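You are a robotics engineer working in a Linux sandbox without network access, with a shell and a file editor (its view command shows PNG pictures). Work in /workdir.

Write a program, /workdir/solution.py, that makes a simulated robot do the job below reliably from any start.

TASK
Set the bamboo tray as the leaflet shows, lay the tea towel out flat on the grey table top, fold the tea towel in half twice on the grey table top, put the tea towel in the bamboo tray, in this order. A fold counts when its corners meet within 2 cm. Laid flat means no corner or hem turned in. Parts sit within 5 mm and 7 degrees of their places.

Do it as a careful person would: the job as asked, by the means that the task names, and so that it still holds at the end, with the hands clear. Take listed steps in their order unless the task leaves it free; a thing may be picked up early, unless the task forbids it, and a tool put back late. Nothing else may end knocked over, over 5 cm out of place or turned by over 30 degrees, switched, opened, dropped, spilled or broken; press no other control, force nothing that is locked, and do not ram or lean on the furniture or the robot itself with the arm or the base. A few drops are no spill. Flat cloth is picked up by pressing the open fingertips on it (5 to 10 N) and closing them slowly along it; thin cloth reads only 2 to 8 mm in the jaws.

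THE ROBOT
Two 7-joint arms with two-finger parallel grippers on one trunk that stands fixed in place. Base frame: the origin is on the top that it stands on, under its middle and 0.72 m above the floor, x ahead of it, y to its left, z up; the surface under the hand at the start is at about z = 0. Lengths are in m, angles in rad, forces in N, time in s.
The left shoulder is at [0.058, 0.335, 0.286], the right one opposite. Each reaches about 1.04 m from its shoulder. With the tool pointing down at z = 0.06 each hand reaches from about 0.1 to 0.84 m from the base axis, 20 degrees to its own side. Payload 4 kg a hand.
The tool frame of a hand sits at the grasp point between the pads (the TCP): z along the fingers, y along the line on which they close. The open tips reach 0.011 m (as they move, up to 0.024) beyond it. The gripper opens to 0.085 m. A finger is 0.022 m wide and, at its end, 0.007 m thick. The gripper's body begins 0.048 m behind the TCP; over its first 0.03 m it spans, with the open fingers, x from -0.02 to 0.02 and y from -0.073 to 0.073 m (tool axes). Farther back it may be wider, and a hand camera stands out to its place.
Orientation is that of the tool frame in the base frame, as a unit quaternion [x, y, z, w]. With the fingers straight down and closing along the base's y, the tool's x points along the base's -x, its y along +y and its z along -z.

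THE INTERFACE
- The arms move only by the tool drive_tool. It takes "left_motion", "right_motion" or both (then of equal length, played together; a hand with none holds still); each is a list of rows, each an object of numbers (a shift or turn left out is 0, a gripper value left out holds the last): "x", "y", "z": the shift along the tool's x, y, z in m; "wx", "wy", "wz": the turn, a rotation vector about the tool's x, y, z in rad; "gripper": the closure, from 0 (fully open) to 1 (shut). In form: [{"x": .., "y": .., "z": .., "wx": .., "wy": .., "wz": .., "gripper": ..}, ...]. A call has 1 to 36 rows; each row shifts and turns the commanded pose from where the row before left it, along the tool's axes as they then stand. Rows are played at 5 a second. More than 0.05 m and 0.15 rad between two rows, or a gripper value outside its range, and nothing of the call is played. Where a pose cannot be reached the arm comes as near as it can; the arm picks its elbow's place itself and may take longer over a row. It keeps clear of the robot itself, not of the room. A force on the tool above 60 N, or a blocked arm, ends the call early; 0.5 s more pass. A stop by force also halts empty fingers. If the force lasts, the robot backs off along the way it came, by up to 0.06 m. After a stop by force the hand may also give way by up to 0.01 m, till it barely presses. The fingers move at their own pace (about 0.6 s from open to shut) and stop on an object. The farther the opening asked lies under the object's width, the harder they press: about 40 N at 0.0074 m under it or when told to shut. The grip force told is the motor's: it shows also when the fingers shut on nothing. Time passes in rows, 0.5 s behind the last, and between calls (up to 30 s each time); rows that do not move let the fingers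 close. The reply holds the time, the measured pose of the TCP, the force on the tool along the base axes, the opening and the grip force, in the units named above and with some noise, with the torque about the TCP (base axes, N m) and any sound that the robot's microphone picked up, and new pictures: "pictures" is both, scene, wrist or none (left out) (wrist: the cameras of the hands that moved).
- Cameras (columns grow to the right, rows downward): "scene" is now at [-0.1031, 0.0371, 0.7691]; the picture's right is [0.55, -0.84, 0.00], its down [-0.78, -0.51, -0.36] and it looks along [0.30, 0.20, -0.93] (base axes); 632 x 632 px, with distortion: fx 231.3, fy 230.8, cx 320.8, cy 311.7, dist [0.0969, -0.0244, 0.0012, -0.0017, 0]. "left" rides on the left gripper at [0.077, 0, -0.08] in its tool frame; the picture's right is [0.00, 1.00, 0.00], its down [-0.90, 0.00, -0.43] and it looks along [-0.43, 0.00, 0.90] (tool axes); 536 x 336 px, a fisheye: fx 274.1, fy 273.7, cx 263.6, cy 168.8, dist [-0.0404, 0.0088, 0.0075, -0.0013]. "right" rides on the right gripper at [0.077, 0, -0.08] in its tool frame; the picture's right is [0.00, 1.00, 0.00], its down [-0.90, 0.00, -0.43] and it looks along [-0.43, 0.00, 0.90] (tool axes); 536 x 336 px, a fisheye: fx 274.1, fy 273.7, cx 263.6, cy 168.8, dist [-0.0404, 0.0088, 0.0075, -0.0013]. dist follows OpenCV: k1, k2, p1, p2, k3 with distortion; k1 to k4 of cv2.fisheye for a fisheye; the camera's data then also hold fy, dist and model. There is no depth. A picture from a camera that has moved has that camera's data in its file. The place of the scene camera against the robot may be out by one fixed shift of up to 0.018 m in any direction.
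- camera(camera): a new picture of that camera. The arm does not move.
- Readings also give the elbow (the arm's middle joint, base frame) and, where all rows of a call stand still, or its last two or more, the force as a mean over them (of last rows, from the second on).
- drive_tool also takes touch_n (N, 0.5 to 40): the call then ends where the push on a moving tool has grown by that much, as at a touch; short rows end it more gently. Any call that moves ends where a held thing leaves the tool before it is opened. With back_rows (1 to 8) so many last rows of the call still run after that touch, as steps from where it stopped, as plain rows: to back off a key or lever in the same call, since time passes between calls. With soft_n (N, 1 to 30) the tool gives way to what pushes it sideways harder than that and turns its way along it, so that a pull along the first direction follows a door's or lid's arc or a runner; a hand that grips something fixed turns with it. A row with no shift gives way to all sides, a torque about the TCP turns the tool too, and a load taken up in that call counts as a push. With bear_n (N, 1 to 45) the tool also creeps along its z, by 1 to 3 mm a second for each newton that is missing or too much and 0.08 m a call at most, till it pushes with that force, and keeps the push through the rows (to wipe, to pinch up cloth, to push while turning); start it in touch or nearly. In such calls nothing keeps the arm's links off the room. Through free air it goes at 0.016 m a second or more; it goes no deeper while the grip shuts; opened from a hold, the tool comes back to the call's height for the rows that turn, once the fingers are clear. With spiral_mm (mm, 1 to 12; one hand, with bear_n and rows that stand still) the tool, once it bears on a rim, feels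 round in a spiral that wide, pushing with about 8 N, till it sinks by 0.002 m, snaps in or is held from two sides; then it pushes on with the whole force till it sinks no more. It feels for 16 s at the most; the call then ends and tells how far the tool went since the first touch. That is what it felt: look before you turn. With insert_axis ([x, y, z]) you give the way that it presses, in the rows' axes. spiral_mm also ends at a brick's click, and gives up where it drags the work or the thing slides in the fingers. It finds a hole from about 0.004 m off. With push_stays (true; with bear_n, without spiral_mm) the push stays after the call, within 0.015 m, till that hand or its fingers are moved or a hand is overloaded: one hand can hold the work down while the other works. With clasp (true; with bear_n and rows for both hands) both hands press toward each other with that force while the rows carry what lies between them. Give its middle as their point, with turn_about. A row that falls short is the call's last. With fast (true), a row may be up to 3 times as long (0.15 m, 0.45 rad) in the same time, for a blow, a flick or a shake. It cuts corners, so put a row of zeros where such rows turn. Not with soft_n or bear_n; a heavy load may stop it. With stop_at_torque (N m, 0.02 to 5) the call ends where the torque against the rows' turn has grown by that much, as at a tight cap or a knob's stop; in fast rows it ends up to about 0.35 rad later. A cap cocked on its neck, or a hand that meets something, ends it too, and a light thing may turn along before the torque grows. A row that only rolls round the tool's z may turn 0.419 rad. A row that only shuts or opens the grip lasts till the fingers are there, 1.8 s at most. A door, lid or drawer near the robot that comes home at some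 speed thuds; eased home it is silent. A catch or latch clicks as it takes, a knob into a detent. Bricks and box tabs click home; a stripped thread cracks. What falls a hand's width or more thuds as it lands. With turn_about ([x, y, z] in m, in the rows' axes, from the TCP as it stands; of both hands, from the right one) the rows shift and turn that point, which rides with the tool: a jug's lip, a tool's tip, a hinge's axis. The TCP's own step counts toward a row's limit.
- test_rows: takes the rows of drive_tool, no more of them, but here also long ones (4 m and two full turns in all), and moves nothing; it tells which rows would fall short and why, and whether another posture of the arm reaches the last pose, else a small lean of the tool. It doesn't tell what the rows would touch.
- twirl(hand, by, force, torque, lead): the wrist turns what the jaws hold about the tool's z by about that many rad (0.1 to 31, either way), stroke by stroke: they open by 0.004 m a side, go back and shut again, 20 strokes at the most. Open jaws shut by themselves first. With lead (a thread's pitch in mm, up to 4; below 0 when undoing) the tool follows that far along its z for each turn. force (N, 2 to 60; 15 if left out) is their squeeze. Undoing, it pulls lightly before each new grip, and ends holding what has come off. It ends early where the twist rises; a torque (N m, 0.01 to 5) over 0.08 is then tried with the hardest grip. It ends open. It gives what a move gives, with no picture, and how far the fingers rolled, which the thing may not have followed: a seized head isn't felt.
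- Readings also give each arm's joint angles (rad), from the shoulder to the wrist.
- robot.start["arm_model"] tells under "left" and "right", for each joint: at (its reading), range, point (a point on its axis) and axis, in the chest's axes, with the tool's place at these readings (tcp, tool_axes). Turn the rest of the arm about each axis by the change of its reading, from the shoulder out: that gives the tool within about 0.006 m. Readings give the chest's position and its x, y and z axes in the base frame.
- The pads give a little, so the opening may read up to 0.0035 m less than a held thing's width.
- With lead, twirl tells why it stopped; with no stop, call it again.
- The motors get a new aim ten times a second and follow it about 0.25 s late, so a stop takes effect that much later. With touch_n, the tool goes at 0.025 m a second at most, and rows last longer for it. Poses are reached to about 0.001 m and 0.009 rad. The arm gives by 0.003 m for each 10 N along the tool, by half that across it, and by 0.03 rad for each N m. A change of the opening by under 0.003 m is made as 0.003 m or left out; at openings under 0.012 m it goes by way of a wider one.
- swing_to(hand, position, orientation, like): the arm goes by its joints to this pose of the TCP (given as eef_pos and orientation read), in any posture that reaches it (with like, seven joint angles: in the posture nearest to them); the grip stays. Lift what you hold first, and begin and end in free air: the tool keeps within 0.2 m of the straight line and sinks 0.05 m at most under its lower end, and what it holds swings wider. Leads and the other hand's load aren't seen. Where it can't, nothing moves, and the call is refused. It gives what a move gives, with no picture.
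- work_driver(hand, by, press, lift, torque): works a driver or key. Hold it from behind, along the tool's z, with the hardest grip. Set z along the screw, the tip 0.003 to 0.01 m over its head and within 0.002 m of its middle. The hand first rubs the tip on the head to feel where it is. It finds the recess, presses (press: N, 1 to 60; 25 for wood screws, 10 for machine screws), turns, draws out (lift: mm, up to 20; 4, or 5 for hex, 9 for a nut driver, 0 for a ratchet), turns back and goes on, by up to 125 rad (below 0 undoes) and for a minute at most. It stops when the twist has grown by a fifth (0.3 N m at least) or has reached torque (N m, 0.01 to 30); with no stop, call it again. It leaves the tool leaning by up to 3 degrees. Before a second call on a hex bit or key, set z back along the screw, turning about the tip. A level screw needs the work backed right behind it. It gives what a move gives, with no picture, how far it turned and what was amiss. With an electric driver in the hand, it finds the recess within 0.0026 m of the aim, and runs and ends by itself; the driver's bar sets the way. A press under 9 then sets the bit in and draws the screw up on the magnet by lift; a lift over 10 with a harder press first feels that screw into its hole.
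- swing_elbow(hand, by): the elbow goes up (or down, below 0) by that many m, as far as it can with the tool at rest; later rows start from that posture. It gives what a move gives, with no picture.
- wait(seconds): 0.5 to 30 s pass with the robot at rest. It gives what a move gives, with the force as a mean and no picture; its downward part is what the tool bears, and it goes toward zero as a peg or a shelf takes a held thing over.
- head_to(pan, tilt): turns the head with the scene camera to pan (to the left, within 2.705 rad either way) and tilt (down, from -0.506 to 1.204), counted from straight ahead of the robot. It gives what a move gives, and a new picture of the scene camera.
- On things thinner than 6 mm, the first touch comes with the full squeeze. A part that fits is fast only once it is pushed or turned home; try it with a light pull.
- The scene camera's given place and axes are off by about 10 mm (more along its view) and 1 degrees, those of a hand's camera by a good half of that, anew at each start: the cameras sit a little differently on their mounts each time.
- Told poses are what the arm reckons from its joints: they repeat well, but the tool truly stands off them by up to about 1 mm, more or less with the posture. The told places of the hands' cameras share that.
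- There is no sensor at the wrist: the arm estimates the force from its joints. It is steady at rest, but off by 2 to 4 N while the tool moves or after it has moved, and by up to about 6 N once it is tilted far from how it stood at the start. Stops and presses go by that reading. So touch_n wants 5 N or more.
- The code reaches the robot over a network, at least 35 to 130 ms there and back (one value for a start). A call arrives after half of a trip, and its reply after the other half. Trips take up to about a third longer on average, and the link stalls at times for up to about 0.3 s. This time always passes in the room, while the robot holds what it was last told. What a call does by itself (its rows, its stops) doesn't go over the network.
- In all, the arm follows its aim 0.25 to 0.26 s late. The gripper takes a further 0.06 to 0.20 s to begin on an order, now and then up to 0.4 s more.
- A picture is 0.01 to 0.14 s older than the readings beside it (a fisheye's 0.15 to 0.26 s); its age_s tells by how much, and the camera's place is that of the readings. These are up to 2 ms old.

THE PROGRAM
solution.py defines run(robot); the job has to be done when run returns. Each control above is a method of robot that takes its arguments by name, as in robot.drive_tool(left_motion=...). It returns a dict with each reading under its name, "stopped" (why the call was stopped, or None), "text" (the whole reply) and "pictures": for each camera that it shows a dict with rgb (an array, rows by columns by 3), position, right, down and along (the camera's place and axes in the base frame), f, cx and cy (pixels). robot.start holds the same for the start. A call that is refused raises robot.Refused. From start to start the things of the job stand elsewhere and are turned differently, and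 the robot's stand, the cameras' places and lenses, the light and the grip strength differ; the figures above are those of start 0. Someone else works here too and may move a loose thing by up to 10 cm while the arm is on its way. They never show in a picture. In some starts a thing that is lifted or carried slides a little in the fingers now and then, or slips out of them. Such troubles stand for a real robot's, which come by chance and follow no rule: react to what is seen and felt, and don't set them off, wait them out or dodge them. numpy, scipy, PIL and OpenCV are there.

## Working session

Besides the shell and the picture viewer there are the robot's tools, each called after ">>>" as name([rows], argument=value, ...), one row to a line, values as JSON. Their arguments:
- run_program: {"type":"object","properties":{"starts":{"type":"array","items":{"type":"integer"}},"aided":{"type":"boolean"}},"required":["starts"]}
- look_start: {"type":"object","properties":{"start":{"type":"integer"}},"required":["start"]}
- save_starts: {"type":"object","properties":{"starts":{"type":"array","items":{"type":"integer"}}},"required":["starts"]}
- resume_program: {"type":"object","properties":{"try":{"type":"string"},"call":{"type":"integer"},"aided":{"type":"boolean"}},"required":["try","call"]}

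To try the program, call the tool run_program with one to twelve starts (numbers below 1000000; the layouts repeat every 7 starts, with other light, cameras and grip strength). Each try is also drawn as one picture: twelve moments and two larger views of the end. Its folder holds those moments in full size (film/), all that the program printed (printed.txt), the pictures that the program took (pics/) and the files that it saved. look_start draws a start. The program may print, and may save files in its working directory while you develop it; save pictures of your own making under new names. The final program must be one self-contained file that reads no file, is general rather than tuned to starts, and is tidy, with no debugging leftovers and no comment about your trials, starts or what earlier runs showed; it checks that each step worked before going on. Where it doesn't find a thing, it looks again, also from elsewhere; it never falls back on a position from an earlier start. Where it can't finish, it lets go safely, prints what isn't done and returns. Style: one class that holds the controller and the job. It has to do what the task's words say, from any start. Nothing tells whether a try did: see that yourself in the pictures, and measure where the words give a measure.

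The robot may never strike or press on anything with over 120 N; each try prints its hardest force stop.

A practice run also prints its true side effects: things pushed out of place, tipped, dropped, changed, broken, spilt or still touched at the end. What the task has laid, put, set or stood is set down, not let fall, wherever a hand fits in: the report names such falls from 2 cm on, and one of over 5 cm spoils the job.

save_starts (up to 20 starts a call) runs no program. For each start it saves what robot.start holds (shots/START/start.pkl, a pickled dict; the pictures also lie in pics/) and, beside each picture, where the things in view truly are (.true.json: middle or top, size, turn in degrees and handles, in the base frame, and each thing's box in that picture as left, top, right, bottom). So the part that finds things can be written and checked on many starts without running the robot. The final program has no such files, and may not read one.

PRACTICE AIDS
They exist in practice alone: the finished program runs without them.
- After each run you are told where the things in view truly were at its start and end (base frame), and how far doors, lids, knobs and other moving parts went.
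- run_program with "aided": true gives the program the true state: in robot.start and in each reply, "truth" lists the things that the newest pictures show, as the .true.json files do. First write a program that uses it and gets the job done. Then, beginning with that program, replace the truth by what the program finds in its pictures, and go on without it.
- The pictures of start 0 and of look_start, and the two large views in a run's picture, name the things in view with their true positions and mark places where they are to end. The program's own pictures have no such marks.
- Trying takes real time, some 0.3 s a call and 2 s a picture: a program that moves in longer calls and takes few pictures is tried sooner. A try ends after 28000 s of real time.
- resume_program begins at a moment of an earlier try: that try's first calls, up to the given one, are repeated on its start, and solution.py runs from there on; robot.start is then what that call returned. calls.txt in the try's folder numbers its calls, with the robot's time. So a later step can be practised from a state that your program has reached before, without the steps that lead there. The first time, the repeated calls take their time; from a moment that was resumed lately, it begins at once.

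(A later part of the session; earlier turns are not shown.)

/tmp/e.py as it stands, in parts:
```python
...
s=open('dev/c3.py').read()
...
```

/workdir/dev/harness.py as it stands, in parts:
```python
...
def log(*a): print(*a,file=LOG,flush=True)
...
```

```bash
cd /workdir && cat dev/harness.py dev/full.py dev/final.py dev/x.sh dev/resumes.txt dev/mkres.py dev/ir.py; ls tries 2>/dev/null | tail -15; ls
```

```text
import pickle, time
U=np.array([1,1])/2**.5; V=np.array([-1,1])/2**.5
def uv(p): p=np.asarray(p,float); return np.stack([p[...,:2]@U,p[...,:2]@V],-1)
def uvz(p): p=np.asarray(p,float); return np.concatenate([uv(p),p[...,2:3]],-1)
def xy(u,v): return u*U+v*V
def Y(a): return np.radians(a+45)
def P(u,v,z,yaw,lean=0,toward=0): return TeaTrayJob.pose(xy(u,v),z,Y(yaw),np.radians(lean)*TeaTrayJob.heading(Y(toward)))
def r3(a,n=3): return np.round(np.asarray(a,float),n).tolist()
LOG=open('log.txt','w')
def log(*a): print(*a,file=LOG,flush=True)
class Spy:
    """logs calls and saves pictures with their truth"""
    def __init__(s,robot):
        s._r=robot; s.Refused=robot.Refused; s.n=0; s.truth={t['name']:t for t in robot.start.get('truth',[])}; s.last=robot.start
        s.start=dict(robot.start); s.start.setdefault('arm_model',ARM); s.job=None; s.t0=time.time()
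        pickle.dump(s.start,open('start.pkl','wb'))
    def __getattr__(s,name):
        f=getattr(s._r,name)
        def g(**k):
            s.n+=1
            try: r=f(**k)
            except s.Refused as e: log(s.n,name,'REFUSED',e); raise
            if r.get('pictures'):
                s.truth={t['name']:t for t in r.get('truth',[])}
                for c,pic in r['pictures'].items():
                    pickle.dump(dict(pic=pic,cam=c,truth=r.get('truth'),state={k:v for k,v in s.last.items() if k not in('pictures','truth','arm_model','text')},mount={k:v.copy() for k,v in s.job.mounts.items()},edge=s.job.edge,tray=s.job.tray),open(f'p{s.n:04d}_{c}.pkl','wb'))
                t=s.truth.get('tea towel')
                log(s.n,name,k.get('camera'),*(['towel',r3(uvz(t['own_corners'])),t['lies_open'],t['top_z']] if t and s.towel else []))
            if 'left_eef_pos' in r and name!='test_rows':
                s.last=r
                hs=[h for h in HANDS if h+'_motion' in k or k.get('hand')==h]
                if name!='camera':
                  log(s.n,name,'t%.0f/%.0f'%(r['time_s'],time.time()-s.t0),{a:b for a,b in k.items() if 'motion' not in a and a not in('position','orientation','like','hand')} or '',
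                    *[f"{h[0]}{r3(uvz(r[h+'_eef_pos']),4)} w{r[h+'_width']} F{r[h+'_wrist_force']} q{r3(r[h+'_joint angles'],1)}" for h in hs],(r['stopped'] or '')[:150],
                    *[l[:140] for l in r['text'].split('\n') if ('sound' in l or 'short' in l or 'heard' in l or 'spiral' in l)])
            return r
        return g
    towel=False
ARM={'left': {'at': [-0.3831, 0.41539, 0.44942, 1.47061, -0.18186, 1.29748, -2.29197], 'range': [[-3.05433, 3.05433], [-2.19911, 2.19911], [-3.05433, 3.05433], [0.03491, 2.53073], [-3.05433, 3.05433], [-2.04204, 2.04204], [-3.05433, 3.05433]], 'point': [[0.06, 0.33, -0.1283], [0.058, 0.335, 0.0], [0.1343, 0.3726, 0.1925], [0.2176, 0.4, 0.3839], [0.3547, 0.5462, 0.3265], [0.4223, 0.6226, 0.2979], [0.4222, 0.6226, 0.1304]], 'axis': [[0.0, 0.0, -1.0], [-0.3738, 0.9275, 0.0], [0.3743, 0.1508, 0.915], [-0.7054, 0.6868, 0.1753], [0.6364, 0.7226, -0.2701], [-0.7502, 0.6612, 0.0013], [-0.0011, 0.0007, -1.0]], 'slides': [False, False, False, False, False, False, False], 'tcp': [0.4221, 0.6227, -0.0116], 'tool_axes': [[-1.0, 0.0012, 0.0011], [0.0012, 1.0, 0.0007], [-0.0011, 0.0007, -1.0]]}, 'right': {'at': [0.89989, 0.48293, 0.01361, 1.36886, -0.00628, 1.2877, 2.25531], 'range': [[-3.05433, 3.05433], [-2.19911, 2.19911], [-3.05433, 3.05433], [0.03491, 2.53073], [-3.05433, 3.05433], [-2.04204, 2.04204], [-3.05433, 3.05433]], 'point': [[0.06, -0.33, -0.1283], [0.0642, -0.3333, 0.0], [0.1299, -0.2608, 0.1864], [0.1857, -0.1803, 0.3726], [0.3075, -0.0211, 0.3148], [0.3717, 0.0578, 0.2855], [0.3718, 0.0582, 0.118]], 'axis': [[0.0, 0.0, 1.0], [-0.7832, 0.6217, 0.0], [-0.2887, -0.3637, -0.8857], [-0.7757, 0.6311, -0.0063], [-0.6078, -0.7442, 0.2772], [-0.7746, 0.6325, -0.0003], [-0.0017, -0.0016, 1.0]], 'slides': [False, False, False, False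, False, False, False], 'tcp': [0.3721, 0.0584, -0.024], 'tool_axes': [[-1.0, 0.0002, -0.0017], [0.0002, 1.0, 0.0016], [0.0017, 0.0016, -1.0]]}}
def tw(r,cam='scene'):
    r.towel=True; r.camera(camera=cam); t=r.truth.get('tea towel')
    return None if t is None else np.array(t['own_corners'])
def look(j,h):
    j.robot.towel=True; j.state=j.robot.wait(seconds=0.5); j.robot.camera(camera=h)
def pinch(j,ps,op=0.04,force=7):
    j.follow({h:[np.r_[p[:2],0.07,p[3:]],np.r_[p[:2],0.034,p[3:]]] for h,p in ps.items()},opening=op)
    for h,p in ps.items():
        j.move(h,np.r_[p[:2],0.01,p[3:]],step=0.004,touch_n=5)
        j.drive({h:[dict(gripper=float(g)) for g in np.linspace(j.closure(op),1,6)[1:]]+[{}]},bear_n=force)
def cp(j,h,c,i,k,m,along=0.02,inw=0.015,flip=False):
    """pinch pose at corner i, hem toward k, other hem toward m"""
    a=c[k,:2]-c[i,:2]; a/=np.linalg.norm(a); b=np.array([-a[1],a[0]]); b*=np.sign(b@(c[m,:2]-c[i,:2]))
    yaw=j.bearing(a if a@U>0 else -a)
    return j.reachable(h,j.pose(c[i,:2]+along*a+inw*b,0.025,yaw))
def hp(j,h,corner,a,body,along=0.02,inw=0.013,pref=0):
    """pinch pose: corner, hem direction a, a point on the body side"""
    a=a[:2]/np.linalg.norm(a[:2]); b=np.array([-a[1],a[0]]); b*=np.sign(b@(body[:2]-corner[:2]))
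    yaw=j.bearing(a)+(np.pi if h=='left' else 0)*0+pref
    return j.reachable(h,j.pose(corner[:2]+along*a+inw*b,0.025,yaw))
def lay(j,drop,vend,uc=0.305,travel=None):
    L,R=HANDS; r=j.robot; a,b=j.here(L),j.here(R); d=a[:2]-b[:2]; span=np.linalg.norm(d); rot=j.wrap(Y(0)-j.bearing(d))
    yl,yr=a[3]+rot,b[3]+rot; v0=vend-(travel or drop+0.06)
    def at(v,z,span): return {L:j.reachable(L,j.pose(xy(uc+span/2,v),z,yl)),R:j.reachable(R,j.pose(xy(uc-span/2,v),z,yr))}
    def go(ps,**k): return j.follow({h:[p[h] for p in ps] for h in HANDS},**k)
    go([{L:j.raised(a,0.08),R:j.raised(b,0.08)},at(v0,drop+0.04,span-0.01)])
    go([at(v0,drop+0.04,span+0.1)],step=0.002,touch_n=5)
    span=np.linalg.norm(j.here(L)[:2]-j.here(R)[:2])-0.006; log('span',span); tw(r)
    go([at(v0+0.03,drop+0.01,span),at(v0+0.3*(vend-v0),0.85*drop,span),at(v0+0.7*(vend-v0),0.4*drop,span),at(vend,0.034,span)],step=0.03)
    tw(r); j.set_opening([L,R],0.04)
    j.follow({L:[j.raised(j.here(L),0.06),P(0.55,-0.08,0.25,0)],R:[j.raised(j.here(R),0.06),P(0.3,-0.13,0.3,0)]},opening=0.085)
    look(j,R); return tw(r)
def pinch2(j,ps,op=0.024,force=8):
    j.follow({h:[np.r_[p[:2],0.07,p[3:]],np.r_[p[:2],0.036,p[3:]]] for h,p in ps.items()},opening=op)
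    j.follow({h:[np.r_[p[:2],0.029,p[3:]]] for h,p in ps.items()},step=0.004,touch_n=5)
    j.drive({h:[{},{},{}]+[dict(gripper=float(g)) for g in np.linspace(j.closure(op),1,5)[1:]]+[{}] for h in ps},bear_n=force)
    if min(j.width(h) for h in ps)<0.0006: raise SystemExit('missed')
def tc(j,h):
    look(j,h); return np.array(j.robot.truth['tea towel']['own_corners'])
def fold(j,ends,H,lean,zend=0.034):
    S={h:j.here(h) for h in ends}; ways={}
    for h,e in ends.items():
        s=S[h]; d=e-s[:2]; n=d/np.linalg.norm(d)
        ways[h]=[j.reachable(h,j.pose(s[:2]+d*t,zend+H*z,s[3],-n*np.radians(lean)*k)) for t,z,k in [(0.1,0.25,0),(0.3,0.8,0),(0.5,1,0.3),(0.75,0.75,0.7),(0.93,0.3,1),(1,0,1)]]
    j.follow(ways,step=0.02); tw(j.robot)
    j.set_opening(list(ends),0.025,2)
    j.follow({h:[j.here(h)+np.r_[-0.045*j.tool_axes(j.here(h))[:,2],0,0,0]] for h in ends},step=0.02)
def lay3(j,drop,end,way,travel):
    """lays along table yaw `way`, the hands' middle ending at end (u,v)"""
    L,R=HANDS; r=j.robot; a,b=j.here(L),j.here(R); d=a[:2]-b[:2]; span=np.linalg.norm(d)
    n=j.heading(Y(way)); t=j.heading(Y(90 if way==0 else 0)); rot=j.wrap(j.bearing(t)-j.bearing(d)); yl,yr=a[3]+rot,b[3]+rot; e=xy(*end)
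    def at(k,z,span): c=e-n*travel*(1-k); return {L:j.reachable(L,j.pose(c+t*span/2,z,yl)),R:j.reachable(R,j.pose(c-t*span/2,z,yr))}
    def go(ps,**k): return j.follow({h:[p[h] for p in ps] for h in HANDS},**k)
    go([{L:j.raised(a,0.08),R:j.raised(b,0.08)},at(0.4,drop+0.04,span-0.01),at(0,drop+0.04,span-0.01)])
    go([at(0,drop+0.04,span+0.1)],step=0.002,touch_n=5)
    span=np.linalg.norm(j.here(L)[:2]-j.here(R)[:2])-0.006; log('span',span); tw(r)
    go([at(0.1,drop+0.01,span),at(0.3,0.85*drop,span),at(0.5,0.63*drop,span),at(0.7,0.4*drop,span),at(1,0.034,span)],step=0.03)
    j.set_opening([L,R],0.04)
    j.follow({h:[j.raised(j.here(h),0.08)] for h in HANDS})
    return tw(r)
def restore(j,state):
    j.mounts={k:np.array(v) for k,v in state['mount'].items()}; j.edge=np.array(state['edge']); j.tray=np.array(state['tray']); j.placed=list(j.PARTS); j.robot.towel=True; j.board=np.r_[j.spot(-0.01,0.125),j.edge[0]]
def rep(j,tag):
    t=j.robot.truth.get('tea towel')
    if not t: log('NOTE REP',tag,'unseen'); return
    c=uvz(t['own_corners']); d=lambda a,b:np.linalg.norm(c[a]-c[b])
    s=' '.join(f"{a}{b}:{(c[b]-c[a])[0]*1e3:.0f}/{(c[b]-c[a])[1]*1e3:.0f}|{d(a,b)*1e3:.0f}" for a in range(4) for b in range(a+1,4) if d(a,b)<0.12)
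    log('NOTE REP',tag,j.robot.n,s,'z',np.round(c[:,2]*1e3).astype(int).tolist(),t['lies_open'],t['top_z'])
def stage(j,tag,ends):
    out=[]
    for h in HANDS:
        v=j.look(h); t=j.towel_map(v,j.here(h)[:2],0.16,0.006); d=uv(t['dots']); e=ends[h]
        d=d[(np.abs(np.abs(d[:,1]-e[1])-0.06)<0.025)]; out.append(h[0]+str(np.sort(np.round((d[:,0]-e[0])*1e3).astype(int)).tolist()))
    c=uvz(j.robot.truth['tea towel']['own_corners']); k={h:np.argsort(np.abs(c[:,1]-ends[h][1]))[:2] for h in HANDS}
    log('NOTE',tag,j.robot.n,*out,*[h[0]+str(np.round((c[np.sort(k[h])]-np.r_[ends[h],0])*1e3).astype(int).tolist()) for h in HANDS])
def dogs(j,t):
    c=np.array(j.robot.truth['tea towel']['own_corners']); I=j.towel_corners(t,j.margins(t)).reshape(4,2); ax=j.towel_axes(t); out={}
    for i,s in zip(I,np.array([[-1,-1],[-1,1],[1,-1],[1,1]])):
        k=np.linalg.norm(c[:,:2]-i,axis=1).argmin(); d=s@ax/2**.5
        out[int(k)]=dict(c=i,d=d,tip=(i-c[k,:2])@d,side=(i-c[k,:2])@j.turned(d,np.pi/2),z=c[k,2],g=any(np.linalg.norm(h-i)<0.09 for h in j.held))
    return out
def dtxt(D): return ' '.join(f"{k}{'*' if D[k]['g'] else ':'}{D[k]['tip']*1e3:.0f}/{D[k]['side']*1e3:.0f}/z{D[k]['z']*1e3:.0f}" for k in sorted(D))
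rng=np.random.default_rng(int(time.time()*1e6)%2**31)
END=[1e9]
def mark(j,tag):
    r=j.robot; r.towel=True
    if 'tea towel' not in r.truth: log('NOTE X',tag,r.n); return
    if tag in('SEEN','IRONED'):
        t=sys._getframe(2).f_locals['towel']
        if t is None or not j.lies_open(t): log('NOTE X shut',r.n,r.truth['tea towel']['lies_open'])
        else: h,c=j.turned_in(t); log('NOTE X',dict(SEEN='open',IRONED='iron')[tag],r.n,dtxt(dogs(j,t)),'seen %.0f/%.0f'%(h*1e3,c.max()*1e3),'R'*int(j.lies_ready(t)))
        if j.state['time_s']>END[0] and not j.lies_ready(t): raise RuntimeError('time')
        return
    if tag.startswith('SUB'):
        if tag[-1]!='1': return
        r.camera(camera='scene')
    rep(j,tag)
import sys
def run(robot):
    r=Spy(robot); j=r.job=TeaTrayJob(r); END[0]=900; j.do_job(); log('NOTE X done',j.state['time_s'])
import re,glob
s=''.join(open(f).read() for f in sorted(glob.glob('/workdir/src/*.py')))
s=re.sub(r"\n    def note\(self.*?\n\n    def mark\(self, tag\):\n        mark\(self, tag\)\n","",s,flags=re.S)
s=''.join(l for l in s.splitlines(True) if not re.match(r"\s*(self\.(note|mark)\(|self\.robot\.towel)",l))
assert 'note(' not in s and 'mark(' not in s
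open('/workdir/solution.py','w').write(s)
#!/bin/bash
cd /workdir; for d in runs/$1*_start${2:-}*; do echo "== ${d: -8}"; grep -E "NOTE (X|REP|grips|span|draw|felt|straddle)|REFUSED" $d/log.txt | grep -v "REP FLAT" | sed -E 's/NOTE (X |REP )?//; s/grips .* \[.*\] ([-0-9]+)[.0-9]* 0\.([0-9]{2}).*/g\1:\2/; s/span 0\.([0-9]{2}).*/s\1/; s/draw.*/draw/; s/straddle (.)[a-z]* 0\.0(..).*/\1\2/; s/shut [0-9]+ 0?//' | tr '\n' ' ' | tr -d ',' | sed -E 's/ (open|iron|FOLD|IRON|STOW|SUB held|TURNED)/\n  \1/g'; echo; done
062_start118 062_start121 062_start115 062_start120 062_start117 062_start113
066_start124 066_start122 066_start123 066_start125 066_start128 066_start131
# mkres.py body.py: experiment that restores the state of whichever known run it is resumed in
import sys,glob,pickle,numpy as np
S={}
for R in sorted(glob.glob('/workdir/runs/*_start*')):
    if R.split('/')[-1] not in open('/workdir/dev/resumes.txt').read().split(): continue
    fs=sorted(glob.glob(R+'/p0*.pkl')); d=pickle.load(open(fs[-1],'rb'))
    sc=[f for f in fs if 'scene' in f][0]; key=round(float(pickle.load(open(sc,'rb'))['pic']['f']),3)
    S[key]=dict(mount={k:np.round(v,5).tolist() for k,v in d['mount'].items()},edge=None if d['edge'] is None else np.round(d['edge'],5).tolist(),tray=np.round(d['tray'],5).tolist())
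print('STATES=',S)
print('''def begin(robot):
    r=Spy(robot); j=r.job=TeaTrayJob(r); f=round(float(robot.camera(camera='scene')['pictures']['scene']['f']),3); restore(j,STATES[f]); return r,j''')
print(open(sys.argv[1]).read())
def cs(j,tag,I):
    j.robot.camera(camera='scene'); t=j.robot.truth.get('tea towel')
    if not t: print(tag,'unseen'); return
    c=np.array(t['own_corners']); out=[]
    for i,d in I:
        k=np.linalg.norm(c[:,:2]-i,axis=1).argmin(); out.append(f"{k}:{(i-c[k,:2])@d*1e3:.0f}/{(i-c[k,:2])@j.turned(d,np.pi/2)*1e3:.0f}/z{c[k,2]*1e3:.0f}")
    print(tag,round(j.state['time_s']),*out)
def corners(j):
    t=j.towel_map(j.look('right'),j.spot(0.31,0.2),0.34); P=j.towel_corners(t,j.margins(t))
    return [(P[e],(2*np.array(e)-1)@j.towel_axes(t)/2**.5) for e in np.ndindex(2,2)]
def close_view(j,p,d):
    yaw=j.bearing(d); reach=j.bearing(p-j.foot('right'))
    j.rise('right',0.1); j.move('right',j.viewpoint('right',j.lifted(p,0),0.12,reach+j.wrap(2*(yaw-reach))/2),opening=0.085); j.look('right')
def fresh(j,tag):
    t=j.see_towel(); P=j.towel_corners(t,j.margins(t)); I=[(P[e],(2*np.array(e)-1)@j.towel_axes(t)/2**.5) for e in np.ndindex(2,2)]
    h,c=j.turned_in(t); print(tag,round(j.state['time_s']),dtxt(dogs(j,t)),'seen',round(h*1e3),np.round(c.ravel()*1e3),np.round(uv(P.reshape(4,2))*1e3).tolist()); return I
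__pycache__
dev
mk.sh
mkr.sh
pics
runs
shots
solution.py
src
start0
v
```

```bash
cd /workdir && dev/x.sh 070 | grep -v -E "^  (SUB|open1|TURNED)" | cut -c1-300; cat dev/t29.py dev/sub.py
```

```text
== start134
draw .47 g68:38 s42 .61 g81:30 l68 s31 .75 g16:23 s25 .78 g-7:26 s26 .83 g-2:29 s28 .45 g51:34 s41 .46 g75:28 l59 s29 .71 g21:27 s28 .89 g3:29 s30
  open 377 0:-1/-4/z10 1*1/-3/z1 2*3/2/z1 3:61/-23/z1 seen 25/19 R
  iron 389 0:-3/-3/z7 1*2/-3/z1 2*3/2/z1 3:61/-19/z1 seen 25/22 R g1:32 s32
  open 406 0:-2/-3/z6 1*2/-4/z1 2*-1/-1/z1 3:61/-21/z1 seen 24/22 R
  iron 422 0:-2/-6/z6 1*2/-0/z1 2*-1/-2/z1 3:63/-19/z1 seen 26/24  done 980.4 
== start135
draw .47 g65:38 s42 .58 g80:30 l38 s31 .93 g7:31 s30
  open 287 0*-4/2/z1 1:3/-2/z13 2:2/1/z10 3*5/6/z3 seen 1/5  g1:31 s32
  open 304 0*-2/1/z1 1:4/-3/z13 2:2/2/z9 3*33/-12/z1 seen 15/24 R
  iron 320 0*-3/2/z1 1:0/-2/z9 2:8/-8/z17 3*38/-6/z1 seen 15/5  g-4:30 s31
  open 337 0*-2/1/z1 1:1/-2/z9 2:2/-2/z8 3*44/2/z1 seen 14/10 R
  iron 353 0*-3/2/z1 1:1/-2/z9 2:4/-1/z11 3*43/2/z1 seen 16/11 R g0:30 s30
  open 371 0*-4/1/z1 1:2/-3/z9 2:4/-4/z11 3*53/6/z3 seen 23/18  g-1:27 s28
  open 388 0*-5/2/z1 1:0/-3/z9 2:0/-3/z11 3*53/-9/z2 seen 20/17  g1:27 s27 .9 g1:24 s24 .86 done 973.0 
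== start136
done 30.2 
== start137
draw .47 g61:38 s42 .55 g71:30 l38 s33 .83 g-4:26 s26 .88 g0:31 s32 .87 g2:32 s32 .86 g10:31 s31 .88 g-4:29 s30
  open 342 0:-2/-1/z1 1*16/-9/z6 2*3/-1/z1 3:12/-5/z14 seen 9/12 R
  iron 362 0:0/-2/z1 1*10/-7/z8 2*2/-1/z1 3:6/-2/z11 seen 6/10 R
  FOLD1 379 01:11/-4|12 23:33/16|36 z [18 15 13 12] 0.54 0.021 folded [18.0 3.0] 9.0 [3.0 9.0] draw .62 g67:35 .6 g28:26 s27 .74 done 983.0 
== start138
draw .48 g66:38 s42 .59 g80:30 l44 s31
  open 252 0:-2/2/z2 1*10/-6/z16 2*9/8/z23 3:0/1/z3 seen 4/7 R
  iron 264 0:-2/1/z2 1*6/-3/z12 2*5/4/z9 3:1/1/z3 seen 1/8 R
  FOLD1 281 01:0/11|17 23:-20/-8|23 z [1 14 8 1] 0.5 0.02 folded [0.0 -11.0] 12.0 [4.0 9.0] draw .38 g57:21 s28 .72 g10:25 s26 .7 g4:23 s22 .67 draw .32 draw .35 g50:34 .35 g36:25 s28 .47 done 967.7 
== start139
draw .49 g66:38 s42 .59 g77:30 l58 s32
  open 252 0:-1/3/z2 1*8/-3/z16 2*11/6/z26 3:2/-1/z4 seen 12/8 R
  iron 264 0:-0/2/z2 1*5/-1/z10 2*2/4/z12 3:2/-0/z4 seen 23/3  g6:30 s31
  open 281 0*-0/1/z1 1:4/-1/z9 2:2/3/z10 3*6/5/z5 seen 2/3 R
  iron 293 0*0/2/z1 1:3/0/z9 2:3/1/z13 3*6/4/z5 seen 3/5 R
  FOLD1 310 01:1/-5|9 23:1/1|14 z [2 10 15 1] 0.52 0.019 folded [6.0 -4.0] 4.0 [4.0 9.0] felt 0.0014
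  FOLD2 340 01:0/6|6 02:1/11|12 03:4/11|15 12:1/6|7 13:4/6|11 23:3/0|6 z [10 9 6 1] 0.27 0.023 folded [3.0 2.0] 10.0 [3.0 4.0]
  STOWED 370 01:-7/6|9 02:-16/6|18 03:-15/11|19 12:-9/1|9 13:-8/5|11 23:1/4|6 z [13 13 11 7] 0.28 0.027 folded [-0.0 3.0] 14.0 [5.0 4.0] draw .25 draw .25 draw .29 draw .36 g59:35 s39 .47 done 972.4 
== start140
draw .47 g67:38 s42 .58 g82:30 l54 s32
  open 252 0:-2/1/z1 1*7/-1/z12 2*0/3/z4 3:2/0/z4 seen 2/4  g8:30 s31
  open 270 0:-2/1/z1 1*2/-0/z8 2*0/1/z4 3:3/1/z4 seen 1/4 R
  iron 282 0:0/0/z1 1*2/0/z8 2*0/1/z4 3:3/0/z4 seen 2/4 R
  FOLD1 299 01:-1/-1|9 23:9/1|10 z [1 10 5 1] 0.53 0.018 folded [5.0 -4.0] 4.0 [4.0 9.0] felt 0.0
  FOLD2 329 01:-2/4|5 02:-3/0|5 03:6/-2|8 12:-1/-4|4 13:8/-6|11 23:9/-2|9 z [6 4 2 1] 0.27 0.027 folded [2.0 -2.0] 0.0 [3.0 4.0]
  STOWED 359 01:-6/4|7 02:-5/4|7 03:-2/12|13 12:1/0|3 13:4/8|10 23:3/8|9 z [12 11 8 7] 0.27 0.032 folded [-8.0 -2.0] 2.0 [4.0 3.0] done 753.7 
== start141
draw .48 g68:38 s42 .6 g83:30 l59 s31
  open 271 0:-3/3/z1 1*7/-3/z17 2*7/3/z17 3:-0/-1/z4 seen 4/2  g10:30 s31
  open 289 0:-1/3/z1 1*3/0/z9 2*2/2/z9 3:4/1/z4 seen 2/4 R
  iron 301 0:-1/1/z1 1*1/1/z8 2*1/2/z8 3:3/2/z4 seen 2/4 R
  FOLD1 318 01:-1/-1|9 23:6/-0|10 z [1 10 9 1] 0.53 0.019 folded [4.0 -9.0] 1.0 [4.0 9.0] felt -0.0003
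  FOLD2 348 01:-3/0|7 02:-1/3|8 03:7/0|11 12:1/3|3 13:10/0|10 23:8/-3|9 z [10 4 3 1] 0.27 0.026 folded [-1.0 -1.0] 0.0 [3.0 4.0]
  STOWED 378 01:-3/1|6 02:-7/6|10 03:-4/12|14 12:-4/4|6 13:-1/11|11 23:4/6|8 z [14 9 9 7] 0.27 0.032 folded [-8.0 -1.0] 0.0 [4.0 3.0] done 794.1 
== start142
draw .46 g67:38 s42 .6 g78:31 l63 s32
  open 252 0:-2/3/z1 1*5/-1/z14 2*8/8/z18 3:2/1/z3 seen 3/6  g8:30 s31
  open 270 0:-1/2/z1 1*2/2/z7 2*4/1/z9 3:4/1/z3 seen 2/4 R
  iron 282 0:-1/3/z1 1*3/0/z8 2*3/2/z9 3:3/-0/z3 seen 2/3 R
  FOLD1 299 01:1/-2|8 23:4/3|11 z [1 9 11 1] 0.52 0.019 folded [5.0 -6.0] 3.0 [4.0 9.0] felt -0.0003
  FOLD2 329 01:-1/2|2 02:0/4|5 03:7/3|10 12:1/2|3 13:8/1|10 23:7/-1|8 z [8 7 5 1] 0.26 0.025 folded [-2.0 1.0] 0.0 [3.0 4.0]
  STOWED 359 01:-4/5|6 02:-8/6|10 03:-5/12|14 12:-5/1|5 13:-1/7|8 23:4/6|8 z [11 11 9 7] 0.28 0.033 folded [-6.0 1.0] 4.0 [4.0 3.0] done 719.6 
== start143
draw .47 g70:38 s42 .59 g76:31 l41 s32
  open 284 0:1/2/z1 1*6/-1/z15 2*4/6/z15 3:2/0/z3 seen 3/4 R
  iron 296 0:0/2/z1 1*3/1/z10 2*1/4/z11 3:3/1/z3 seen 2/4 R
  FOLD1 313 01:-4/1|11 23:2/-4|11 z [1 11 11 1] 0.52 0.019 folded [6.0 -7.0] 5.0 [4.0 9.0] felt 0.0002
  FOLD2 343 01:-4/-1|5 02:-3/-1|5 03:2/-6|9 12:1/-1|1 13:6/-6|9 23:5/-5|7 z [7 4 3 1] 0.26 0.03 folded [-2.0 -5.0] 0.0 [3.0 4.0]
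  STOWED 373 01:-1/-0|2 02:-4/2|5 03:1/8|10 12:-2/2|3 13:3/8|9 23:5/6|8 z [12 10 9 7] 0.27 0.034 folded [-10.0 -3.0] 0.0 [4.0 3.0] done 761.5 
== start144
draw .49 g65:39 s42 .59 g82:30 l38 s30
  open 252 0:-3/3/z3 1*5/-3/z14 2*0/0/z1 3:3/1/z3 seen 2/3 R
  iron 264 0:-2/3/z3 1*2/-1/z10 2*1/-1/z3 3:3/1/z3 seen 2/3 R
  FOLD1 281 01:-4/-2|11 23:8/1|9 z [1 11 2 1] 0.53 0.019 folded [7.0 -4.0] 2.0 [4.0 9.0] felt -0.0003
  FOLD2 311 01:-5/5|12 02:-9/-2|14 03:-1/-2|11 12:-4/-7|8 13:4/-7|8 23:8/-0|8 z [12 2 1 1] 0.27 0.027 folded [-3.0 3.0] 6.0 [3.0 4.0]
  STOWED 341 01:-8/2|11 02:-5/-2|10 03:-4/6|12 12:3/-4|5 13:4/4|6 23:1/8|9 z [16 9 7 7] 0.27 0.03 folded [-5.0 -1.0] 5.0 [4.0 3.0] done 694.9 
== start145
draw .49 g69:38 s42 .58 g79:31 l49 s32
  open 252 0:-2/2/z1 1*9/-2/z15 2*8/10/z18 3:0/0/z2 seen 8/5 R
  iron 264 0:-3/1/z1 1*7/-2/z10 2*6/9/z16 3:1/1/z2 seen 3/8 
  FOLD1 281 01:7/4|13 23:59/-36|69 z [1 11 8 1] 0.48 0.025 folded [4.0 -12.0] 8.0 [4.0 9.0] felt -0.0009
  FOLD2 311 01:6/-2|7 02:4/-4|6 03:67/-35|76 12:-2/-2|3 13:61/-33|69 23:63/-30|70 z [2 2 1 1] 0.27 0.028 folded [1.0 -1.0] 0.0 [3.0 4.0]
  STOWED 341 01:1/9|9 02:1/9|9 03:35/71|79 12:0/0|2 13:34/62|71 23:34/62|71 z [7 9 7 7] 0.27 0.041 folded [-6.0 -6.0] 0.0 [4.0 3.0] 355 swing_to REFUSED it found no way there; nothing moved 370 swing_to REFUSED it found no way there; nothing moved done 660.3 
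# t29.py cols run from to: every state seen, with the grips that followed
import sys,re; sys.path.insert(0,'/workdir/dev')
from tv import *
ims=[]
for a in sys.argv[2:]:
    R,lo,hi=a.split(':'); R=glob.glob('/workdir/runs/'+R.replace('_','_start'))[0]; j=job(R); j.note=lambda *a:None
    L=open(R+'/log.txt').read().split('\n')
    for i,l in enumerate(L):
        m=re.match(r'NOTE X (shut|open|iron|FOLD\d|STOWED) (\d+)',l) or re.match(r'NOTE REP (FOLD\d|STOWED) (\d+)',l)
        if not m or not int(lo)<=int(m[2])<=int(hi): continue
        n=int(m[2]); v=load(j,glob.glob(R+f'/p{n:04d}_*.pkl')[0]); c=np.array(v['truth']['tea towel']['own_corners']); H,res=0.24,0.0015; mm=np.array([0.31,-0.17])
        g=j.grid(mm,H,res)[::-1]; im=bgr(j.sample(v,j.lifted(g[...,:1]*U+g[...,1:]*V,0.005))); im=(im*(150/max(60,j.table_colour(v).mean()))).clip(0,255).astype(np.uint8)
        px=lambda p:(int(round((uv(p)[0]-mm[0]+H)/res)),int(round((mm[1]+H-uv(p)[1])/res)))
        for k,p in enumerate(c): cv2.circle(im,px(p),3,[(0,0,255),(0,160,0),(255,0,0),(0,0,0)][k],-1)
        w=[x for x in L[i:i+22] if re.match(r'\d+ drive',x) and 'bear_n' in x][:1]
        if w:
            for q in re.findall(r'[lr]\[(-?[\d.]+), (-?[\d.]+),',w[0]): cv2.circle(im,px(xy(*map(float,q))),6,(255,255,0),2)
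        cv2.putText(im,a.split(':')[0]+' %d'%n,(2,12),0,0.45,(0,0,255),1); ims.append(im)
mont(ims,int(sys.argv[1]))
import re
def sub(path,name,new):
    s=open(path).read(); m=re.search(r'    def '+name+r'\(.*?(?=\n    def |\n    @|\Z)',s,re.S); assert m,name
    open(path,'w').write(s[:m.start()]+new.strip('\n')+('\n' if new else '')+s[m.end()+(0 if new else 1):])
def rep(path,*pairs):
    s=open(path).read()
    for a,b in zip(pairs[::2],pairs[1::2]):
        assert a in s,a
        s=s.replace(a,b)
    open(path,'w').write(s)
```

```bash
cd /workdir && python3 dev/t29.py 6 070_134:200:270 070_135:200:290 070_137:200:275 070_143:200:290 070_141:200:275 && ls v
```

```text
a.png
b.png
c.png
d.png
```

View /workdir/v/a.png

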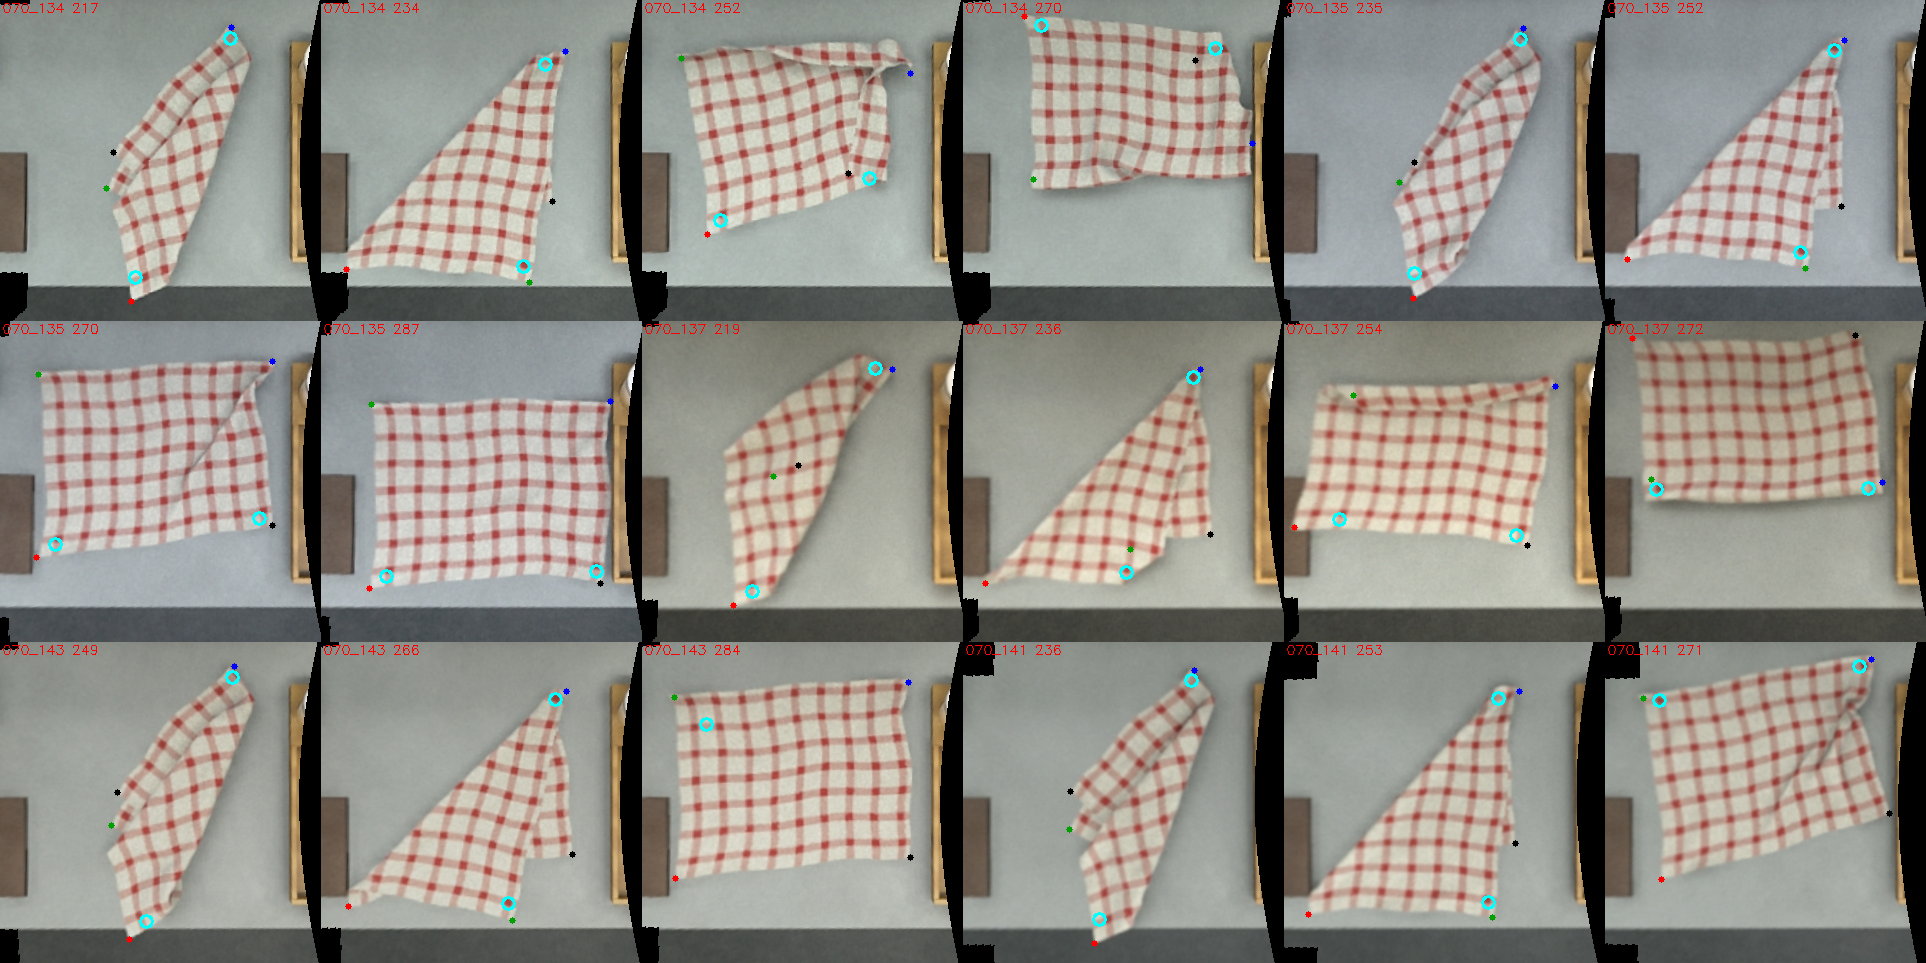

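```bash
cd /workdir && cat > dev/t30.py <<'E'
# outcome of lay-outs that start from an open towel
import re,glob,sys
for R in sorted(glob.glob('/workdir/runs/0[67][0-9]_start*')):
    if R.split('/')[-1][:3] not in sys.argv[1:]: continue
    L=[l for l in open(R+'/log.txt') if re.match(r'NOTE (X (open|iron|shut)|grips|span|draw|REP FOLD1)',l)]
    for i,l in enumerate(L):
        if l.startswith('NOTE grips') and i and re.match('NOTE X (open|iron)',L[i-1]) and i+2<len(L):
            m=re.search(r'\[([-\d.]+), ([-\d.]+)\] ([-\d.]+) ([\d.]+)',l); far=float(m[2])>0.22
            f=lambda s:re.sub(r'NOTE X (open|iron)? ?\d*|seen.*','',s.strip())[:62]
            print(R[-12:].replace('start',''),'FAR ' if far else 'near',m[1][:4],m[2][:4],m[3][:3],m[4][:4],'|',f(L[i-1]),'->',f(L[i+2]))
E
python3 dev/t30.py 066 070 062 | sort -k2,2 -s | cut -c1-170
```

```text
062_111 FAR  0.43 0.22 87. 0.31 |  0:2/-3/z1 1:1/1/z1 2*2/6/z12 3*10/-6/z15  ->  0:3/-0/z3 1*8/-3/z15 2*2/3/z13 3:2/1/z2 
066_131 FAR  0.44 0.23 90. 0.30 |  0:-3/-1/z1 1:2/2/z1 2*7/2/z13 3*13/-14/z17  ->  0:-3/2/z3 1*5/-6/z15 2*7/3/z17 3:4/3/z1 
070_140 FAR  0.28 0.36 8.5 0.30 |  0:-2/1/z1 1*7/-1/z12 2*0/3/z4 3:2/0/z4  ->  0:-2/1/z1 1*2/-0/z8 2*0/1/z4 3:3/1/z4 
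070_141 FAR  0.3 0.36 10. 0.30 |  0:-3/3/z1 1*7/-3/z17 2*7/3/z17 3:-0/-1/z4  ->  0:-1/3/z1 1*3/0/z9 2*2/2/z9 3:4/1/z4 
070_142 FAR  0.29 0.36 8.0 0.30 |  0:-2/3/z1 1*5/-1/z14 2*8/8/z18 3:2/1/z3  ->  0:-1/2/z1 1*2/2/z7 2*4/1/z9 3:4/1/z3 
062_117 near 0.29 0.10 6.1 0.31 |  0:-1/-2/z3 1*9/-2/z14 2*11/15/z21 3:2/1/z2  ->  0*0/-2/z7 1:3/-0/z1 2:3/-4/z1 3*19/4/z19 
062_121 near 0.33 0.08 2.2 0.30 |  0*-4/-3/z8 1:7/-5/z1 2:3/5/z1 3*23/4/z18  ->  0:-3/2/z1 1*16/3/z10 2*2/4/z7 3:6/2/z1 
062_121 near 0.28 0.10 0.0 0.31 |  0:-2/-3/z1 1*8/3/z10 2*1/2/z6 3:3/3/z1  ->  0*2/-5/z18 1:3/-5/z1 2:1/0/z1 3*16/2/z17 
066_123 near 0.32 0.09 0.8 0.31 |  0*2/-6/z14 1:1/-0/z1 2:0/-2/z1 3*17/4/z20  ->  0:-1/1/z1 1*9/-4/z16 2*5/4/z16 3:6/2/z1 
066_124 near 0.30 0.10 -0. 0.30 |  0*8/-6/z26 1:3/-4/z1 2:1/-3/z1 3*27/3/z18  ->  0:-2/2/z1 1*29/-6/z15 2*5/5/z15 3:10/4/z1 
066_125 near 0.30 0.09 -1. 0.30 |  0*6/-13/z18 1:2/5/z1 2:2/-3/z10 3*17/-2/z9  ->  0:-2/3/z1 1*13/-9/z19 2*5/4/z14 3:8/4/z1 
066_128 near 0.43 0.21 90. 0.30 |  0*1/-3/z15 1*2/-9/z3 2:0/-4/z4 3:1/-2/z1  ->  0:-3/-4/z1 1*9/11/z20 2*4/1/z11 3:1/-0/z1 
066_128 near 0.32 0.10 3.9 0.30 |  0:-3/-4/z1 1*9/11/z20 2*4/1/z11 3:1/-0/z1  ->  0*-3/3/z1 1:-2/-3/z1 2:4/-2/z1 3*5/-1/z13 
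070_134 near 0.32 0.06 1.5 0.32 |  0:-3/-3/z7 1*2/-3/z1 2*3/2/z1 3:61/-19/z1  ->  0:-2/-3/z6 1*2/-4/z1 2*-1/-1/z1 3:61/-21/z1 
070_135 near 0.32 0.05 1.4 0.31 |  0*-4/2/z1 1:3/-2/z13 2:2/1/z10 3*5/6/z3  ->  0*-2/1/z1 1:4/-3/z13 2:2/2/z9 3*33/-12/z1 
070_135 near 0.31 0.03 -4. 0.30 |  0*-3/2/z1 1:0/-2/z9 2:8/-8/z17 3*38/-6/z1  ->  0*-2/1/z1 1:1/-2/z9 2:2/-2/z8 3*44/2/z1 
070_135 near 0.30 0.06 0.4 0.30 |  0*-3/2/z1 1:1/-2/z9 2:4/-1/z11 3*43/2/z1  ->  0*-4/1/z1 1:2/-3/z9 2:4/-4/z11 3*53/6/z3 
070_135 near 0.29 0.04 -1. 0.27 |  0*-4/1/z1 1:2/-3/z9 2:4/-4/z11 3*53/6/z3  ->  0*-5/2/z1 1:0/-3/z9 2:0/-3/z11 3*53/-9/z2 
070_135 near 0.30 0.05 1.1 0.27 |  0*-5/2/z1 1:0/-3/z9 2:0/-3/z11 3*53/-9/z2  -> shut 406 0.9
070_139 near 0.29 0.14 6.9 0.30 |  0:-0/2/z2 1*5/-1/z10 2*2/4/z12 3:2/-0/z4  ->  0*-0/1/z1 1:4/-1/z9 2:2/3/z10 3*6/5/z5 
```

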